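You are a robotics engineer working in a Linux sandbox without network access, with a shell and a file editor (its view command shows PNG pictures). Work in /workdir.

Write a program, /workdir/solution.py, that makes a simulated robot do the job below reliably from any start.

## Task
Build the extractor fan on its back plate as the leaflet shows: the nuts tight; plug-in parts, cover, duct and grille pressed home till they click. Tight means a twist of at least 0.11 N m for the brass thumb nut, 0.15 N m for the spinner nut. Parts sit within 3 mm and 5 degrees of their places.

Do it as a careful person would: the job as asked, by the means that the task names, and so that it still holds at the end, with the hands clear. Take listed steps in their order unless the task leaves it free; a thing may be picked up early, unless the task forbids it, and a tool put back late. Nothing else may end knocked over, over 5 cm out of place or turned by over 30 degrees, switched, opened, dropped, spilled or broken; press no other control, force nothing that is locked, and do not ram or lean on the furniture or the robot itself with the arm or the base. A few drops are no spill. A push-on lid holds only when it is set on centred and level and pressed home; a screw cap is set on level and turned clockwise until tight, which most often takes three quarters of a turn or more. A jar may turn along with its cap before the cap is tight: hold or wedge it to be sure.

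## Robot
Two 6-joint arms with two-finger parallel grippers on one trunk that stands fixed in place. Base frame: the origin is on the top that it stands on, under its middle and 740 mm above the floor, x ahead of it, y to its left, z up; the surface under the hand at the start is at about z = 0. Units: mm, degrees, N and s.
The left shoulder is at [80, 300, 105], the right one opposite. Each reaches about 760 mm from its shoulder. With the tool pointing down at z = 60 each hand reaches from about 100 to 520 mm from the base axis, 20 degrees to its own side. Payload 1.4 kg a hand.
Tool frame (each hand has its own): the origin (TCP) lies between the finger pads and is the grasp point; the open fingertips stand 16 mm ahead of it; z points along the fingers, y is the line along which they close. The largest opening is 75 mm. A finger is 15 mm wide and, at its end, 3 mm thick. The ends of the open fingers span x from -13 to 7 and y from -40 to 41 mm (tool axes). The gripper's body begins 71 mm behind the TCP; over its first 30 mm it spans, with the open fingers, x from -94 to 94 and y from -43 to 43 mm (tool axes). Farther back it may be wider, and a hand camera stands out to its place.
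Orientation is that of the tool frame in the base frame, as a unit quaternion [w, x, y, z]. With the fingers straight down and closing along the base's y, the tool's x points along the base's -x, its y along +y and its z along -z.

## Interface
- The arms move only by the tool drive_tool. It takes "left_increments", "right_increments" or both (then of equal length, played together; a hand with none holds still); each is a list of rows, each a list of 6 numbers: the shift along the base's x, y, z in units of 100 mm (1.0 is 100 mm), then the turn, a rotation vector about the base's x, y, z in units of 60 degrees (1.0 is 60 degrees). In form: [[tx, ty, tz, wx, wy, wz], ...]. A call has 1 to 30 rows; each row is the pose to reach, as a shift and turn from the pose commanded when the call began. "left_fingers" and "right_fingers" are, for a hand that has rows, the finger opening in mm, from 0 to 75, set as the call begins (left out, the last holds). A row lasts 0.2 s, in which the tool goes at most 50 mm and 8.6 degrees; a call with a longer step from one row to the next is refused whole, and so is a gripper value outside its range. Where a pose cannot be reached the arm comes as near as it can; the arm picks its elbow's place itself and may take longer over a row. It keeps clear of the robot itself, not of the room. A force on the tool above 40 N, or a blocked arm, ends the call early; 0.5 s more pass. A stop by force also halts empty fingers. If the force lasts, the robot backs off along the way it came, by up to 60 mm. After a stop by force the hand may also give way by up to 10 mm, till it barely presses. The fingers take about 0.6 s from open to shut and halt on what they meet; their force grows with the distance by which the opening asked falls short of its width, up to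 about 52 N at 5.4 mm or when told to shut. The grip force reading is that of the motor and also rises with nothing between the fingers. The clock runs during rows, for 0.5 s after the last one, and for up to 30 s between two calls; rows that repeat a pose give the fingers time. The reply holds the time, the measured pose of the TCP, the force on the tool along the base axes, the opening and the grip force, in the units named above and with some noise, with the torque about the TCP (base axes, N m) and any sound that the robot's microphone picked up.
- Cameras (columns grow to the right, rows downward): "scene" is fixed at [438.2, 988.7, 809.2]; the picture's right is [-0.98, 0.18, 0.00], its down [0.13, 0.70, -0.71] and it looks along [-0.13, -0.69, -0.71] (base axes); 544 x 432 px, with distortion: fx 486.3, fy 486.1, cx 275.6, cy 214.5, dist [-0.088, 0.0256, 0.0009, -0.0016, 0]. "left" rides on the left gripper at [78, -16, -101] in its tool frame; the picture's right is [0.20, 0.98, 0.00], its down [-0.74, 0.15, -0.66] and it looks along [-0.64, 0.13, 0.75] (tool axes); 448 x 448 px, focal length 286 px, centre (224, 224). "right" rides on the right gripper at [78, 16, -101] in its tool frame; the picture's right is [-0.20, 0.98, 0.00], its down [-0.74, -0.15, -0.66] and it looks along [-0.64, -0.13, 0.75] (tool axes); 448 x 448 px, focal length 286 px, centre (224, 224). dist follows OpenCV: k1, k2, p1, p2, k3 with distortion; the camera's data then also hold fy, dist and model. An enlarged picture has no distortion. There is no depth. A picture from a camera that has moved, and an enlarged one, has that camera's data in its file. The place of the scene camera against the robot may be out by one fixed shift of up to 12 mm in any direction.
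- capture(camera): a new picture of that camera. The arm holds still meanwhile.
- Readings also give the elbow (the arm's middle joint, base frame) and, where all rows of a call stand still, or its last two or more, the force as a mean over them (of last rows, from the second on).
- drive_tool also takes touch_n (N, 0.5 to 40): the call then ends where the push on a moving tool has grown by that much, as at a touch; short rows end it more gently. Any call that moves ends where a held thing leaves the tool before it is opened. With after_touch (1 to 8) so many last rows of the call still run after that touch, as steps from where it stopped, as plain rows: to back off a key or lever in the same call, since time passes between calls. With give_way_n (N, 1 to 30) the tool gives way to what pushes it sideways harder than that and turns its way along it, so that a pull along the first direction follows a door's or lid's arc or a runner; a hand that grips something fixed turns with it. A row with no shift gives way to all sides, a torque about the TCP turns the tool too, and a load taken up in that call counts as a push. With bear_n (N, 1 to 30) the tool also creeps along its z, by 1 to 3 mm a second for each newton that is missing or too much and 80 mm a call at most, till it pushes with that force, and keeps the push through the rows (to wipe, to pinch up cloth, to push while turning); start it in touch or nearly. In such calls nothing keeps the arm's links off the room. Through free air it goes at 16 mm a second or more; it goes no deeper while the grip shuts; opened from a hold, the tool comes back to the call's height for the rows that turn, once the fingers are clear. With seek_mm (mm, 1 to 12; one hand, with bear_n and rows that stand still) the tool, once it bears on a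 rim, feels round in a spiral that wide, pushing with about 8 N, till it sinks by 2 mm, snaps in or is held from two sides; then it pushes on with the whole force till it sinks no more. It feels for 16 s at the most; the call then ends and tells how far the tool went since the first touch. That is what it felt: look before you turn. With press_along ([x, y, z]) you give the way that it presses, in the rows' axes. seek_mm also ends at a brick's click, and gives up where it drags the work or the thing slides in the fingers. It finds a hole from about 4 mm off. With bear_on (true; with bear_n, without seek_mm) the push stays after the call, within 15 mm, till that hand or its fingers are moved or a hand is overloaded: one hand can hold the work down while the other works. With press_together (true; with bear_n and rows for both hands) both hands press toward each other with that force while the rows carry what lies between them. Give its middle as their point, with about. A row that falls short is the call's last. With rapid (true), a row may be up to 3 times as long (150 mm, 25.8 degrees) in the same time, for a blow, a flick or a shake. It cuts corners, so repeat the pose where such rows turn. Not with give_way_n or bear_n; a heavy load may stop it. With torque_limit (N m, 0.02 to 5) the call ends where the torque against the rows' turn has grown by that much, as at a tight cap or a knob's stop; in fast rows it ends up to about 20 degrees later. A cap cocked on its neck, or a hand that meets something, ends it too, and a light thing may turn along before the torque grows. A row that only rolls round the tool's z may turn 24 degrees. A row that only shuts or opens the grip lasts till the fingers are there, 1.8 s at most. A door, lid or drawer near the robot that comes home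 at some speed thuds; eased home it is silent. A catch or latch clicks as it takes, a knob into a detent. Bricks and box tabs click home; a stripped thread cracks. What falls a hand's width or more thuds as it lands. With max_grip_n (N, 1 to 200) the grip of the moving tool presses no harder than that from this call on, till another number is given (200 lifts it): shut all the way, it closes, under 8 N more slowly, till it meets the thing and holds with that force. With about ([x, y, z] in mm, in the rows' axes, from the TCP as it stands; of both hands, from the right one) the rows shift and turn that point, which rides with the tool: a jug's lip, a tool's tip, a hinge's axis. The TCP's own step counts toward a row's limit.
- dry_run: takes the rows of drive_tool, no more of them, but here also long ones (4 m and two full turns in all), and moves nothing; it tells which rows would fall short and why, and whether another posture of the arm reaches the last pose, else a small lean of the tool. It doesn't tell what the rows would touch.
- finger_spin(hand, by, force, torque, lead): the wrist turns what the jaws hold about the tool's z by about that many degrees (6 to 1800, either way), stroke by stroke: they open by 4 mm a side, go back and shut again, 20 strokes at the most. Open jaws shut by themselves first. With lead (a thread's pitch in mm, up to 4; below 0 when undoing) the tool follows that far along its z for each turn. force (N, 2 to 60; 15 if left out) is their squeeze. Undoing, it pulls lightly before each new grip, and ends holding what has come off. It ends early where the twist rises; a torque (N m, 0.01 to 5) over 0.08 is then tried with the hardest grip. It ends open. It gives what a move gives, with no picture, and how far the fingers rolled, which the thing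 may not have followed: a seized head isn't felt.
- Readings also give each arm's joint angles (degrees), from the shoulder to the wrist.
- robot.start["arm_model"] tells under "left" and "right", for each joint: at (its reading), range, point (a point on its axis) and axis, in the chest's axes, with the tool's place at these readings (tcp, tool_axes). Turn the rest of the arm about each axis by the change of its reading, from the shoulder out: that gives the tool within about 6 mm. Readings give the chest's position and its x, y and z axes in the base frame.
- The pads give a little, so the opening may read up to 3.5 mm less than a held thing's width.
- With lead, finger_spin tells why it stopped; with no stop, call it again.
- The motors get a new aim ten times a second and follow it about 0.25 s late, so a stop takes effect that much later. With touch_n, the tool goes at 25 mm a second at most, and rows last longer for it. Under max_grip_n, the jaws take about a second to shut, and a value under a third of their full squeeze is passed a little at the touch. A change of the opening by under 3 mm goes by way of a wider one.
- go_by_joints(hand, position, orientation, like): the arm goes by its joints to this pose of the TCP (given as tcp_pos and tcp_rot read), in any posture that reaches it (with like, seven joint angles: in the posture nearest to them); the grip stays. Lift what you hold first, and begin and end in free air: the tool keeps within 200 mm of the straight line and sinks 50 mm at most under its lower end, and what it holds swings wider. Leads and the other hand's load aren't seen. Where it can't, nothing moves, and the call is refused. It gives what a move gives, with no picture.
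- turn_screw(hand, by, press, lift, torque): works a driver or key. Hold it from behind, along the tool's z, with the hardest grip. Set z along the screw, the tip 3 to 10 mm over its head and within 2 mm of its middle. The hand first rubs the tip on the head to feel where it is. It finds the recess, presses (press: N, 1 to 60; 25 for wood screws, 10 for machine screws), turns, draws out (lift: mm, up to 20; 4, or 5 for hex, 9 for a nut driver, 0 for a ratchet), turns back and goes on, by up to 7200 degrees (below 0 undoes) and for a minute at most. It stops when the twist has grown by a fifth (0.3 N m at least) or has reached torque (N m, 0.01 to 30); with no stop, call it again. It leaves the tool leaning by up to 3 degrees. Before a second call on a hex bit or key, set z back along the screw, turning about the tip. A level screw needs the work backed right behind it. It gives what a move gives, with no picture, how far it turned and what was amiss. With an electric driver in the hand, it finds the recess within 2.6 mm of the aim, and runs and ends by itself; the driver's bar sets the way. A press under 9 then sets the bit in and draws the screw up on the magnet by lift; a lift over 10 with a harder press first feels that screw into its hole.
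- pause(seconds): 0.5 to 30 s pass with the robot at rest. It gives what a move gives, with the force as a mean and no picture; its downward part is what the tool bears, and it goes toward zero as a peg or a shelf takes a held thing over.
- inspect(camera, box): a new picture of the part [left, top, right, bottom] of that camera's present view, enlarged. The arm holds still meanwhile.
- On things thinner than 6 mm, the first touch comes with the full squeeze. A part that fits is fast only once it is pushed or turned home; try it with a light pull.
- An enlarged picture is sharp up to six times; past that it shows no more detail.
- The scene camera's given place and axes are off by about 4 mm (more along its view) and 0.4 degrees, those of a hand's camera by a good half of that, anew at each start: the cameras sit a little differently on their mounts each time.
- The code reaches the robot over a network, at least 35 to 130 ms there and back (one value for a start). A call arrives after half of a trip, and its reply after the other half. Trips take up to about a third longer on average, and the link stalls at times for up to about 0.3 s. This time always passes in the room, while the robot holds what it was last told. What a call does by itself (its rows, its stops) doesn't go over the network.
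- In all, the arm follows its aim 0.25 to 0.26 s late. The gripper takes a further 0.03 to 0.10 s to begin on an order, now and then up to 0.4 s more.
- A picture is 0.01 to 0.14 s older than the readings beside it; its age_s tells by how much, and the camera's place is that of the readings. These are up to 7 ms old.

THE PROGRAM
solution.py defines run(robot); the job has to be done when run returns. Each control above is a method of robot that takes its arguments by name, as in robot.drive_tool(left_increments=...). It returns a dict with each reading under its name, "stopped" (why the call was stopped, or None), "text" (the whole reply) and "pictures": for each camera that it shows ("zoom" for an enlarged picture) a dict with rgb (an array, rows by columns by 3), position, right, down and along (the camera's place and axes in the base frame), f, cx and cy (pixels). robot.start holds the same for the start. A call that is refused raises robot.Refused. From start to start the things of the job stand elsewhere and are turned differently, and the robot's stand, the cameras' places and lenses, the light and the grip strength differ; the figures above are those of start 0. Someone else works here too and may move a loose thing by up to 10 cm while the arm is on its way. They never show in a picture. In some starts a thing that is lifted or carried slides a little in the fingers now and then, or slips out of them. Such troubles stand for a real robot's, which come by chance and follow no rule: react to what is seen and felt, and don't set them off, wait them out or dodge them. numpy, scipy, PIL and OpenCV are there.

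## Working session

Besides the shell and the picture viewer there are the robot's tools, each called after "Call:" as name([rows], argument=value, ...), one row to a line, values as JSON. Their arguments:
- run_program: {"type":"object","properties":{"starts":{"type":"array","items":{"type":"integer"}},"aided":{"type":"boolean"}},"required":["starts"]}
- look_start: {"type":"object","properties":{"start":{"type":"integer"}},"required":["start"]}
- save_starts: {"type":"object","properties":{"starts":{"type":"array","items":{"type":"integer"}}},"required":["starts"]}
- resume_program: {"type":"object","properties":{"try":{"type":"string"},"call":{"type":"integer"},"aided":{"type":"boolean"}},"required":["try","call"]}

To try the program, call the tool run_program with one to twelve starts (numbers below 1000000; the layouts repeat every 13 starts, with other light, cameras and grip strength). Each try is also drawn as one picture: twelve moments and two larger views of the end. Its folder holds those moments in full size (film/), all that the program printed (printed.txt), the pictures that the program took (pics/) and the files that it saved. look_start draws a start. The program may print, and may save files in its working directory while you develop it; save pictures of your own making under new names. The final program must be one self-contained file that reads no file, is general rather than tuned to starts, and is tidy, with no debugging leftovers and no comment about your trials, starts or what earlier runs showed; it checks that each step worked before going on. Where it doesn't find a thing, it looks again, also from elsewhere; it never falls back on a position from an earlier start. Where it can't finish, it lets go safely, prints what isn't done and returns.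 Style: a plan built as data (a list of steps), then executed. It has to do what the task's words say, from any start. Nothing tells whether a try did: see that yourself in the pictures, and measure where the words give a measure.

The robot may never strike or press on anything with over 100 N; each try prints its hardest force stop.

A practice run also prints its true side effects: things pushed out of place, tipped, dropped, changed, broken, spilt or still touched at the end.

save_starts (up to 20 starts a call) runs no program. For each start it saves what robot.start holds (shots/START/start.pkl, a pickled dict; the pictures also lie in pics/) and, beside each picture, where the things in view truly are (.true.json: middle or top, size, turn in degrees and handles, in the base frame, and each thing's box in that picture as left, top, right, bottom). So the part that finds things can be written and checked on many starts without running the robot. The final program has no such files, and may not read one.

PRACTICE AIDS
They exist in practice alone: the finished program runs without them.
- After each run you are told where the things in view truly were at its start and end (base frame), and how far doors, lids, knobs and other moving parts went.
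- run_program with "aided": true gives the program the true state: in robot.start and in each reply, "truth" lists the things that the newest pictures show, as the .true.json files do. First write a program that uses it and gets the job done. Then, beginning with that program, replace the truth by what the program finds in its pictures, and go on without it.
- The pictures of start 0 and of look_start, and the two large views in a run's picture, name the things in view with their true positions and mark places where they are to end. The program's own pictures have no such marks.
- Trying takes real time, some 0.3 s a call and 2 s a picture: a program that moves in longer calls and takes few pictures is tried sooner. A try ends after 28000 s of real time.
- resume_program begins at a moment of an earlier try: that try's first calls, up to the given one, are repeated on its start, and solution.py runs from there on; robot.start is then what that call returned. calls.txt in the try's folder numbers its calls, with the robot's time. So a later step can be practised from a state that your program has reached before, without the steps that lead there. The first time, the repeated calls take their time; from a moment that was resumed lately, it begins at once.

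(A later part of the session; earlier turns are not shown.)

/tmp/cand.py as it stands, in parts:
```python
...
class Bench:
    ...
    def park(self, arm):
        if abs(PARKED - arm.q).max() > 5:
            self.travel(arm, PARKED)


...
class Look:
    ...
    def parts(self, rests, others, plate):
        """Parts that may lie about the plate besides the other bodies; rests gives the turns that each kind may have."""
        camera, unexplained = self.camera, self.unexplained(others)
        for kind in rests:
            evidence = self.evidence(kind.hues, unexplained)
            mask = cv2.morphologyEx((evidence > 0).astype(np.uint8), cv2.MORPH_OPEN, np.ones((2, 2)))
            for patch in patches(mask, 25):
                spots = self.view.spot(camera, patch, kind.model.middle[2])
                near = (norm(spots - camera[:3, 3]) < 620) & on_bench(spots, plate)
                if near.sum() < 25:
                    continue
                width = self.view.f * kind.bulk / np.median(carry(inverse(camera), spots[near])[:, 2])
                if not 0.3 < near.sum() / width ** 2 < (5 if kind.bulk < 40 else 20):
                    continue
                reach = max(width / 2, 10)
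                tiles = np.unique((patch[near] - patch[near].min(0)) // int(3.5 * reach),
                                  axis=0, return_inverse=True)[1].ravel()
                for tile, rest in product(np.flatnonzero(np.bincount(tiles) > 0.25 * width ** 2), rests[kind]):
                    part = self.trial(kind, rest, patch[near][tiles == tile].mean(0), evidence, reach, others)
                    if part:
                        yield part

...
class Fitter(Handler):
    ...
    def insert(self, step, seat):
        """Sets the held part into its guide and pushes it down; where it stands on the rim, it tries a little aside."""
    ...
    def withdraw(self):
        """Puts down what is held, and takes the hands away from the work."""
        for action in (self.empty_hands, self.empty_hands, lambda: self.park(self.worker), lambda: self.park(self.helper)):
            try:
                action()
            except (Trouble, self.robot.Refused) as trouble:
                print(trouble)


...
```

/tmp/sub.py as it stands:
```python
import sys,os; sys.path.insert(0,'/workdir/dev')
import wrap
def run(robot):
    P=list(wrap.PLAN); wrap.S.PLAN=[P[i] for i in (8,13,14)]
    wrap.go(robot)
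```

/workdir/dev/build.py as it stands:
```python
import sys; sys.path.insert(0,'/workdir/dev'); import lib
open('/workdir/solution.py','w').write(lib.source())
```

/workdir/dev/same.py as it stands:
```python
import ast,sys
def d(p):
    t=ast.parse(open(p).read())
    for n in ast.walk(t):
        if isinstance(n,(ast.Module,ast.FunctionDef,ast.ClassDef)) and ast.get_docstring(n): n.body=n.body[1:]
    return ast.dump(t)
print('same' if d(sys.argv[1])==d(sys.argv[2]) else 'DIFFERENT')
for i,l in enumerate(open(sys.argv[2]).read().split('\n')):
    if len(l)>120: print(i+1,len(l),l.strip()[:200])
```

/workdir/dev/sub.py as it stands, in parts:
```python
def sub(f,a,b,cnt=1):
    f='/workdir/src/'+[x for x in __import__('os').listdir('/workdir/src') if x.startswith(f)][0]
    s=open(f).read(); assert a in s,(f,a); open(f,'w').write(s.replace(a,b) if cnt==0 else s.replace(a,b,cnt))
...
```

```bash
cd /workdir; cat dev/sub.py dev/full_runner.py dev/chaos_runner.py; cat dev/wrap.py
```

```text
def sub(f,a,b,cnt=1):
    f='/workdir/src/'+[x for x in __import__('os').listdir('/workdir/src') if x.startswith(f)][0]
    s=open(f).read(); assert a in s,(f,a); open(f,'w').write(s.replace(a,b) if cnt==0 else s.replace(a,b,cnt))
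def cut(f,a,b,new=''):
    """Replaces from the start of a up to (not including) b; b=None: to the end."""
    f='/workdir/src/'+[x for x in __import__('os').listdir('/workdir/src') if x.startswith(f)][0]
    s=open(f).read(); i=s.index(a); j=len(s) if b is None else s.index(b,i+1); open(f,'w').write(s[:i]+new+s[j:]); return s[i:j]
import sys; sys.path.insert(0,'/workdir/dev')
import wrap
def run(robot):
    wrap.go(robot)
import sys; sys.path.insert(0,'/workdir/dev')
import wrap as W
from xlib import *
P=list(W.PLAN); W.S.PLAN=[P[i] for i in (0,1,2,3,4,7,8,9,10,11,12,13,14)]
W.LIMIT['clock']=6000; W.LIMIT['tries']=6
done=set()
@W.hook(Fitter,'approach')
def _(old,b,step,seat):
    arm=b.worker
    if step.name not in done:
        done.add(step.name)
        rng=np.random.default_rng(int(abs(b.plate[0,3])*1000)+len(done))
        goal=arm.chain.solve(shifted(b.plate@seat,Z*step.start)@inverse(arm.held.T),0.5)
        arm.anchor(); path=[arm.q]+b.way(arm,goal)
        pts=np.vstack([np.linspace(a,c,int(abs(a-c).max())+2) for a,c in zip(path,path[1:])])
        ok=[k for k,q in enumerate(pts) if PLATE.distance(carry(inverse(b.plate),carry(arm.chain.tool(q),arm.held.centre)*(1,1,0)))>25+step.kind.model.reach]
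        k=ok[rng.integers(len(ok))] if ok else 0
        rows=list(pts[:k+1][::-1][::4][::-1])
        if len(rows)>2: arm.follow(rows[:-1])
        arm.drive([arm.q]+list(pts[k:k+12:4]),min(75,arm.opening+25))
        arm.grip(0,6)
        W.log('DROPPED',step.name,W.r1(arm.tool[:3,3]),tru(arm,step.name.split()[-1]))
    return old(b,step,seat)
def run(robot):
    W.go(robot)
"""Logging around the program: log.txt, dNNN.pkl (fits, drawn on demand by dev/d.py), states."""
from xlib import *
import traceback
G=dict(clock=0,n=0,pics=0,calls=0,b=None); fits=[]
def log(*a):
    with open('log.txt','a') as f: print('%5.0f'%G['clock'],*a,file=f)
def r1(v,n=1): return np.round(np.asarray(v,float),n)+0.0
def hook(cls,name):
    old=getattr(cls,name)
    def deco(f):
        setattr(cls,name,lambda *a,**k:f(old,*a,**k)); return f
    return deco
@hook(Arm,'note')
def _(old,a,reply):
    old(a,reply); G['clock']=reply['clock']; G['calls']+=1; e=extra(a)
    if e and G['calls']>2 or reply.get('stopped'): log('      reply',a.name,'w',a.opening,r1(a.tool[:3,3]),'F',reply[a.name+'_wrist_force'],'|',reply['stopped'],'|',[x[:150] for x in e])
    return reply
@hook(Arm,'picture')
def _(old,a,box=None):
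    v=old(a,box); G['pics']+=1; v.no=G['pics']; return v
@hook(Arm,'pulse')
def _(old,a,step):
    q=a.q; st=a.pulse_start.copy(); old(a,step); G['pulses']=G.get('pulses',0)+1
    open('pulses.txt','a').write(json.dumps([a.name,q.tolist(),step.tolist(),(a.q-q).tolist(),st.tolist(),a.held and a.held.kind.name])+'\n')
@hook(Arm,'follow')
def _(old,a,path,*p,**k):
    q0=a.q; r=old(a,path,*p,**k)
    if not r: open('lags.txt','a').write(json.dumps([a.name,a.held and a.held.kind.name,a.q.tolist(),(a.q-path[-1]).tolist(),np.sign(path[-1]-([q0]+list(path))[-2]).tolist(),(a.strain(Z,a.held.body().middle) if a.held else np.zeros(6)).tolist(),a.held and a.held.kind.weight])+'\n')
    return r
@hook(Arm,'trim')
def _(old,a,goal,point,*p,**k):
    G['pulses']=0; r=old(a,goal,point,*p,**k); e=gap(goal@pose(point),a.tool@pose(point))
    log('    trim',G['pulses'],'pulses, off',r1(e),*(('droop',r1(a.droop)) if a.droop.any() else ())); return r
@hook(S,'fit')
def _(old,views,cam,t,o,*a):
    r=old(views,cam,t,o,*a); fits.append((views,cam,[x.moved(r.move) for x in t],o,r)); del fits[:-20]
    if t[0].model is PLATE: G['plate']=r; G['views']=views
    return r
KEY={id(m):k for k,m in MODELS.items()}|{id(PLATE):'plate',id(LEAFLET):'leaflet',id(MAST):'mast',id(ARM_FOOT):'foot'}
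def dump(b,arm,views,targets):
    G['n']+=1; os.makedirs('d',exist_ok=True)
    with open('d/%03d.pkl'%G['n'],'wb') as f:
        pickle.dump(dict(pics=[v.no for v in views],cam=arm.camera,tool=arm.tool,opening=arm.opening,targets=[(KEY[id(t.model)],t.T) for t in targets],
            loose=[(p.kind.name,p.T) for p in b.loose],held=arm.held and (arm.held.kind.name,arm.held.T),work=b.work,fitted=[(p.kind.name,p.T) for p in b.fitted]),f)
    return 'd%03d'%G['n']
def listing(b): return ' '.join('%s(%.0f,%.0f|%.2f)'%(p.kind.name[:4],*p.T[:2,3],p.merit) for p in sorted(b.loose,key=lambda p:p.kind.name))
@hook(Surveyor,'look')
def _(old,b,arm):
    l=old(b,arm); log('    look',arm.name,'pic',l.view.no,r1(arm.camera[:3,3],0)); return l
@hook(Surveyor,'notice')
def _(old,b,look,*a,**k):
    was=list(b.loose); old(b,look,*a,**k); f=lambda p:'%s(%.0f,%.0f|%.2f)'%(p.kind.name,*p.T[:2,3],p.merit)+('' if p.upright else 'up%s'%r1(p.T[2,:3]))
    near=lambda p,L:any(q.kind is p.kind and norm(q.T[:2,3]-p.T[:2,3])<15 for q in L)
    new=[f(p) for p in b.loose if not near(p,was)]; gone=[f(p) for p in was if not near(p,b.loose)]
    if new or gone: log('    notice pic',look.view.no,'+',*new,'-',*gone)
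@hook(Surveyor,'survey')
def _(old,b):
    G['b']=b; old(b); log('SURVEY',len(b.looks),'looks',len(b.gauge.sightings),'sightings; plate',r1(b.plate[:2,3]),r1(yaw_of(b.plate)),'leaflet',b.leaflet is not None and (r1(b.leaflet[:2,3]),r1(yaw_of(b.leaflet))),listing(b)); save(b,'survey')
@hook(Surveyor,'measure_loose')
def _(old,b,arm,part,span):
    fits.clear(); T,rise,r=old(b,arm,part,span)
    log('   loose',part.kind.name,'m %.2f'%r.match,r.count,'moved',r1(gap(part.T,T)),'rise %.1f'%rise,'up',r1(T[2,:3]),dump(b,arm,fits[-1][0],[Body(part.kind.model,shifted(T,rise*Z))]) if fits else ''); return T,rise,r
@hook(Handler,'pick')
def _(old,b,arm,part,grip):
    log('  pick',arm.name,part.kind.name,r1(part.T[:2,3],0),'tilt',grip.tilt,'skew',round(yaw_of(grip.askew)),*(() if part.upright else ('up',r1(part.T[2,:3]),'->',r1(grip.ends)))); old(b,arm,part,grip)
    log('   held w',arm.opening,'m %.2f'%arm.held.merit,'off',r1(gap(inverse(grip.T),arm.held.T)),dump(b,arm,fits[-1][0],[arm.held.body(arm.tool)]))
@hook(Handler,'watch_held')
def _(old,b,arm,view,others):
    fits.clear(); T=arm.held.T; m=old(b,arm,view,others); G['held']=m
    if len(fits)>1: log('   WATCH m %.2f'%fits[0][4].match,'best %.2f'%max(f[4].match for f in fits[1:]),'moved',r1(gap(T,arm.held.T)),dump(b,arm,[view],[arm.held.body(arm.tool)]))
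    return m
@hook(Handler,'put_down')
def _(old,b,arm,*a):
    log('  put_down',arm.name,arm.held.kind.name); p=old(b,arm,*a); log('   put at',r1(p.T[:2,3],0),'up',r1(p.T[2,:3]),[t for t in tru(arm,p.kind.name.split()[-1]) if norm(t[0]-p.centre)<40]); return p
@hook(Fitter,'sight')
def _(old,b,step,seat,doubt):
    w=b.work; a=b.worker; fits.clear()
    try: views=old(b,step,seat,doubt)
    except Trouble:
        log('   sight FAILED m %.2f'%G['plate'].match,dump(b,a,G['views'],[Body(PLATE,b.work)]+[p.body(b.work) for p in b.fitted]+([a.held.body(a.tool)] if a.held else []))); raise
    r=G['plate']
    d=dump(b,a,views,[Body(PLATE,b.work)]+[p.body(b.work) for p in b.fitted]+([a.held.body(a.tool)] if a.held else []))
    rel=inverse(b.work@seat)@a.tool@a.held.T if a.held else None
    log('   sight m %.2f'%r.match,r.count,'jump',r1(gap(w@seat,b.work@seat)[:3]),*(('held %.2f'%G['held'],'rel',r1(rel[:3,3]),'lean',r1(np.degrees(rel[:2,2])),'yaw %.1f'%yaw_of(rel)) if a.held else ()),d); return views
@hook(Fitter,'fit_fitted')
def _(old,b,part,views,doubt):
    T,r=old(b,part,views,doubt); log('   fitted?',part.kind.name,'m %.2f'%r.match,r.count,'off',r1(gap(part.T,T)),'sd',r1(r.spread)); return T,r
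@hook(Fitter,'bear_down')
def _(old,b,seat,h,force):
    a=b.worker; old(b,seat,h,force); rel=inverse(b.work@seat)@a.tool@a.held.T
    log('   push to',h,force,'N -> rel',r1(rel[:3,3]),'F',a.reply['left_wrist_force'],'catches',b.catches,'w',a.opening)
@hook(Arm,'drive')
def _(old,a,aims,fingers=None,**k):
    r=old(a,aims,fingers,**k)
    if fingers==0 and not a.held and 'max_grip_n' in k and G.get('screw'): log('    stroke',k,'z %.1f'%a.tool[2,3],'q6 %.0f'%a.q[5],'w',a.opening,'g',a.reply[a.name+'_grasp_force'],'Mz',a.reply[a.name+'_moment'][2],[t for t in tru(a,'nut') if t[0][2]>30 and norm(t[0][:2]-a.tool[:2,3])<25])
    return r
@hook(Fitter,'install')
def _(old,b,step):
    log('STEP',PLAN.index(step),step.name)
    try: old(b,step)
    except (Stuck,Trouble,b.robot.Refused) as e: log('TROUBLE',repr(e),[f.name for f in traceback.extract_tb(e.__traceback__) if f.name not in('_','<lambda>')]); raise
    save(b,'s%02d'%PLAN.index(step),False)
@hook(Fitter,'screw')
def _(old,b,step,seat):
    G['screw']=1
    try: old(b,step,seat)
    finally: G['screw']=0
class Stop(BaseException): pass
LIMIT=dict(clock=3600,tries=7)
@hook(Fitter,'empty_hands')
def _(old,b):
    G['tries']=G.get('tries',0)+1
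    if G['clock']>LIMIT['clock']: log('TIME LIMIT'); raise Stop
    old(b)
    if G['tries']>LIMIT['tries'] and G.get('step'): raise Stop
@hook(Arm,'allows')
def _(old,a,path):
    r=old(a,path)
    if not r: log('    guard refuses',a.name,r1(path[-1],0))
    return r
@hook(Fitter,'press_on')
def _(old,b,button,wanted):
    old(b,button,wanted); log('   press_on',r1(button[:3,3]),'catches',b.catches)
@hook(Fitter,'persist')
def _(old,b,action,*a):
    if not a: return old(b,action)
    G['tries']=0; G['step']=1; step=a[0]
    try: old(b,action,step)
    except Stop:
        if G['clock']>LIMIT['clock']: raise
        log('SKIPPED',step.name); print('SKIPPED',step.name); save(b,'skip%02d'%PLAN.index(step),False)
        if step.name in('motor',): raise
    finally: G['step']=0
def go(robot):
    S.print=lambda *a:(log('PRINT',*a),'Fitted' in str(a[0])[:7] or print(*a))
    t=time.process_time()
    try: S.run(robot)
    except Stop: pass
    except BaseException:
        log('CRASH',traceback.format_exc())
        if G['b']: save(G['b'],'crash',False)
        raise
    log('END cpu %.0f'%(time.process_time()-t),G['calls'],'calls',G['pics'],'pics',__import__('resource').getrusage(0).ru_maxrss//1024,'MB')
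@hook(Fitter,'rub')
def _(old,b,step,seat):
    a=b.worker; old(b,step,seat); rel=inverse(b.work@seat)@a.tool@a.held.T
    log('   rub -> rel',r1(rel[:3,3]),'F',a.reply['left_wrist_force'],'catches',b.catches)
```

```bash
cd /workdir; cat > /tmp/e.py <<'E'
import sys; sys.path.insert(0,'/workdir/dev')
from sub import *
sub('j_','''"""Parts that may lie about the plate besides the other bodies; rests gives the turns that each kind may have."""''','''"""Parts that may lie about the plate besides the other bodies; rests gives the turns that a kind may have."""''')
sub('l_','''        for action in (self.empty_hands, self.empty_hands, lambda: self.park(self.worker), lambda: self.park(self.helper)):''','''        for action in (self.empty_hands, self.empty_hands, *(partial(self.park, arm) for arm in self.arms)):''')
E
python /tmp/e.py; python dev/build.py; python dev/same.py solution.py solution.py; cp solution.py /tmp/cand.py; cp backup/solution_055.py solution.py
grep -h "slipped\|left the\|thud" runs/04[5-9]*/log.txt runs/05*/log.txt 2>/dev/null | cut -c1-220 | head -40; echo; grep -c "" runs/055*/printed.txt; grep -h "Trying" runs/0[45]*/printed.txt | sort | uniq -c | sort -rn | head -50
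```

```text
same
  243 TROUBLE Trouble('the grommet has slipped out of the fingers') ['install', 'approach', 'travel', 'check_move', 'check_hold']
  243 PRINT Trying again: the grommet has slipped out of the fingers.
  566       reply left w 65.9 [344.7 100.6 150.2] F [-1.8, 0.0, -2.5] | None | ['heard: thud']
  573 TROUBLE Trouble('the motor has slipped out of the fingers') ['install', 'approach', 'travel', 'check_move', 'check_hold']
  573 PRINT Trying again: the motor has slipped out of the fingers.
  697 TROUBLE Trouble('the thumb nut has slipped out of the fingers') ['install', 'approach', 'travel', 'check_move', 'check_hold']
  697 PRINT Trying again: the thumb nut has slipped out of the fingers.
  972 TROUBLE Trouble('the damp sensor has slipped out of the fingers') ['install', 'approach', 'travel', 'check_move', 'check_hold']
  972 PRINT Trying again: the damp sensor has slipped out of the fingers.
 1056 TROUBLE Trouble('the timer has slipped out of the fingers') ['install', 'approach', 'travel', 'check_move', 'check_hold']
 1056 PRINT Trying again: the timer has slipped out of the fingers.
 1249 TROUBLE Trouble('the capacitor has slipped out of the fingers') ['install', 'approach', 'travel', 'check_move', 'check_hold']
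 1249 PRINT Trying again: the capacitor has slipped out of the fingers.
 1602 TROUBLE Trouble('the cover has slipped out of the fingers') ['install', 'approach', 'travel', 'check_move', 'check_hold']
 1602 PRINT Trying again: the cover has slipped out of the fingers.
 1920       reply left w 62.5 [473.   79.7 157.5] F [4.1, -3.5, 1.7] | None | ['heard: thud']
 1930 TROUBLE Trouble('the impeller has slipped out of the fingers') ['install', 'approach', 'travel', 'check_move', 'check_hold']
 1930 PRINT Trying again: the impeller has slipped out of the fingers.
 2040       reply left w 49.6 [309.1 151.1 141. ] F [-6.0, 3.1, -3.9] | None | ['heard: thud']
 2046 TROUBLE Trouble('the spinner nut has slipped out of the fingers') ['install', 'approach', 'travel', 'check_move', 'check_hold']
 2046 PRINT Trying again: the spinner nut has slipped out of the fingers.
 2162       reply left w 28.5 [267.2 -69.8 204.3] F [3.8, -6.1, 4.5] | None | ['heard: thud']
 2170 TROUBLE Trouble('the duct has slipped out of the fingers') ['install', 'approach', 'travel', 'check_move', 'check_hold']
 2170 PRINT Trying again: the duct has slipped out of the fingers.
 2436 TROUBLE Trouble('the grille has slipped out of the fingers') ['install', 'approach', 'travel', 'check_move', 'check_hold']
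 2436 PRINT Trying again: the grille has slipped out of the fingers.
  266 TROUBLE Trouble('the grommet has slipped out of the fingers') ['install', 'approach', 'travel', 'check_move', 'check_hold']
  266 PRINT Trying again: the grommet has slipped out of the fingers.
  516 TROUBLE Trouble('the motor has slipped out of the fingers') ['install', 'approach', 'travel', 'check_move', 'check_hold']
  516 PRINT Trying again: the motor has slipped out of the fingers.
  614 TROUBLE Trouble('the thumb nut has slipped out of the fingers') ['install', 'approach', 'travel', 'check_move', 'check_hold']
  614 PRINT Trying again: the thumb nut has slipped out of the fingers.
  865       reply left w 44.0 [246.  -21.4 144.6] F [2.8, -6.5, 1.8] | None | ['heard: thud']
  870 TROUBLE Trouble('the damp sensor has slipped out of the fingers') ['install', 'approach', 'travel', 'check_move', 'check_hold']
  870 PRINT Trying again: the damp sensor has slipped out of the fingers.
  968 TROUBLE Trouble('the timer has slipped out of the fingers') ['install', 'approach', 'travel', 'check_move', 'check_hold']
  968 PRINT Trying again: the timer has slipped out of the fingers.
 1086       reply left w 41.8 [ 85.8  23.3 149.4] F [-2.4, 3.7, -2.8] | None | ['heard: thud']
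 1097 TROUBLE Trouble('the capacitor has slipped out of the fingers') ['install', 'approach', 'travel', 'check_move', 'check_hold']
 1097 PRINT Trying again: the capacitor has slipped out of the fingers.

runs/055_start78/printed.txt:16
runs/055_start79/printed.txt:16
runs/055_start80/printed.txt:17
runs/055_start81/printed.txt:15
runs/055_start82/printed.txt:16
runs/055_start83/printed.txt:17
runs/055_start84/printed.txt:18
runs/055_start85/printed.txt:18
runs/055_start86/printed.txt:17
runs/055_start87/printed.txt:15
runs/055_start88/printed.txt:17
runs/055_start89/printed.txt:15
     16 Trying again: the left hand cannot take the duct.
     16 Trying again: the grille does not click home.
     16 Trying again: the damp sensor needs another grip.
      9 Trying again: the motor is not where it was.
      9 Trying again: the grommet is not where it was.
      8 Trying again: the spinner nut needs another grip.
      7 Trying again: the spot for the motor will not do.
      7 Trying again: the spinner nut is not where it was.
      6 Trying again: the grille has slipped out of the fingers.
      6 Trying again: no hand can grip the grommet.
      5 Trying again: the thumb nut has slipped out of the fingers.
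      5 Trying again: the cover does not go in.
      5 Trying again: no hand can grip the duct.
      4 Trying again: the motor has slipped out of the fingers.
      4 Trying again: the grommet needs another grip.
      4 Trying again: the grommet has slipped out of the fingers.
      4 Trying again: the duct needs another grip.
      4 Trying again: the damp sensor has slipped out of the fingers.
      4 Trying again: the cover does not click home.
      4 Trying again: no hand can grip the damp sensor.
      3 Trying again: the timer has slipped out of the fingers.
      3 Trying again: the thumb nut has slipped in the fingers, or out of them.
      3 Trying again: the spinner nut has slipped out of the fingers.
      3 Trying again: the left arm has no clear way.
      3 Trying again: the impeller has slipped out of the fingers.
      3 Trying again: the fingers have no good hold on the duct.
      3 Trying again: the duct has slipped out of the fingers.
      3 Trying again: the damp sensor does not click home.
      3 Trying again: the cover has slipped out of the fingers.
      3 Trying again: the capacitor has slipped out of the fingers.
      2 Trying again: the timer needs another grip.
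      2 Trying again: the left arm cannot reach.
      2 Trying again: the fingers have no good hold on the motor.
      2 Trying again: the fingers have no good hold on the cover.
      1 Trying again: the timer is not where it was.
      1 Trying again: the right arm was stopped: stopped in row 27 (right hand): the arm was blocked (forearm on something outside); the commanded pose is now the measured one.
      1 Trying again: the right arm was stopped: stopped in row 22 (right hand): the arm was blocked; the commanded pose is now the measured one.
      1 Trying again: the right arm was stopped: stopped in row 1 (left hand): the held thing left the tool; the commanded pose is now the measured one.
      1 Trying again: the motor has slipped in the fingers, or out of them.
      1 Trying again: the motor does not go in.
      1 Trying again: the motor cannot be made out in the fingers.
      1 Trying again: the left hand cannot take the motor.
      1 Trying again: the impeller is not where it was.
      1 Trying again: the grommet has slipped in the fingers, or out of them.
      1 Trying again: the grommet cannot be made out in the fingers.
      1 Trying again: the grille is not where it was.
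      1 Trying again: the fingers have no good hold on the thumb nut.
      1 Trying again: the fingers have no good hold on the impeller.
      1 Trying again: the fingers have no good hold on the grommet.
      1 Trying again: the fingers have no good hold on the capacitor.
```

```bash
cd /workdir; ls runs | sed 's/_start.*//' | sort | uniq -c | tail -22; df -h /workdir | tail -1
```

```text
      6 033
      5 034
      9 035
      1 036
      3 037
      3 038
      3 039
     12 040
      1 041
      1 042
      1 043
     12 044
      1 047
      4 048
      1 049
     12 050
     12 051
      3 052
      3 053
      3 054
     12 055
      2 056
/dev/vda        252G  4.8G   77G   6% /
```

```bash
cd /workdir; cp /tmp/cand.py solution.py; cp solution.py backup/solution_057.py; cp -r src backup/src_057; python - <<'E'
import ast,builtins,symtable
src=open('/workdir/solution.py').read()
import importlib.util
spec=importlib.util.spec_from_file_location('sol','/workdir/solution.py'); m=importlib.util.module_from_spec(spec); import sys; sys.modules['sol']=m; spec.loader.exec_module(m)
def walk(t):
    for s in t.get_symbols():
        if s.is_global() and s.is_referenced() and not hasattr(m,s.get_name()) and not hasattr(builtins,s.get_name()): print('undefined',s.get_name(),t.get_name())
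    for c in t.get_children(): walk(c)
walk(symtable.symtable(src,'s','exec'))
import re
names=[n for n in vars(m) if not n.startswith('__')]
print('unused',[n for n in names if len(re.findall(r'\b'+n+r'\b',src))<2])
defs=[n.name for n in ast.walk(ast.parse(src)) if isinstance(n,ast.FunctionDef)]
print('unused defs',[n for n in defs if len(re.findall(r'\b'+n+r'\b',src))<2])
print(re.findall(r'.*self\.(?:left|right)\b.*',src))
E
```

```text
undefined x top
undefined y top
undefined z top
undefined back top
undefined dx top
undefined dy top
undefined azimuth top
undefined skew top
undefined flip top
undefined kind top
undefined s top
undefined swing top
unused []
unused defs []
[]
```

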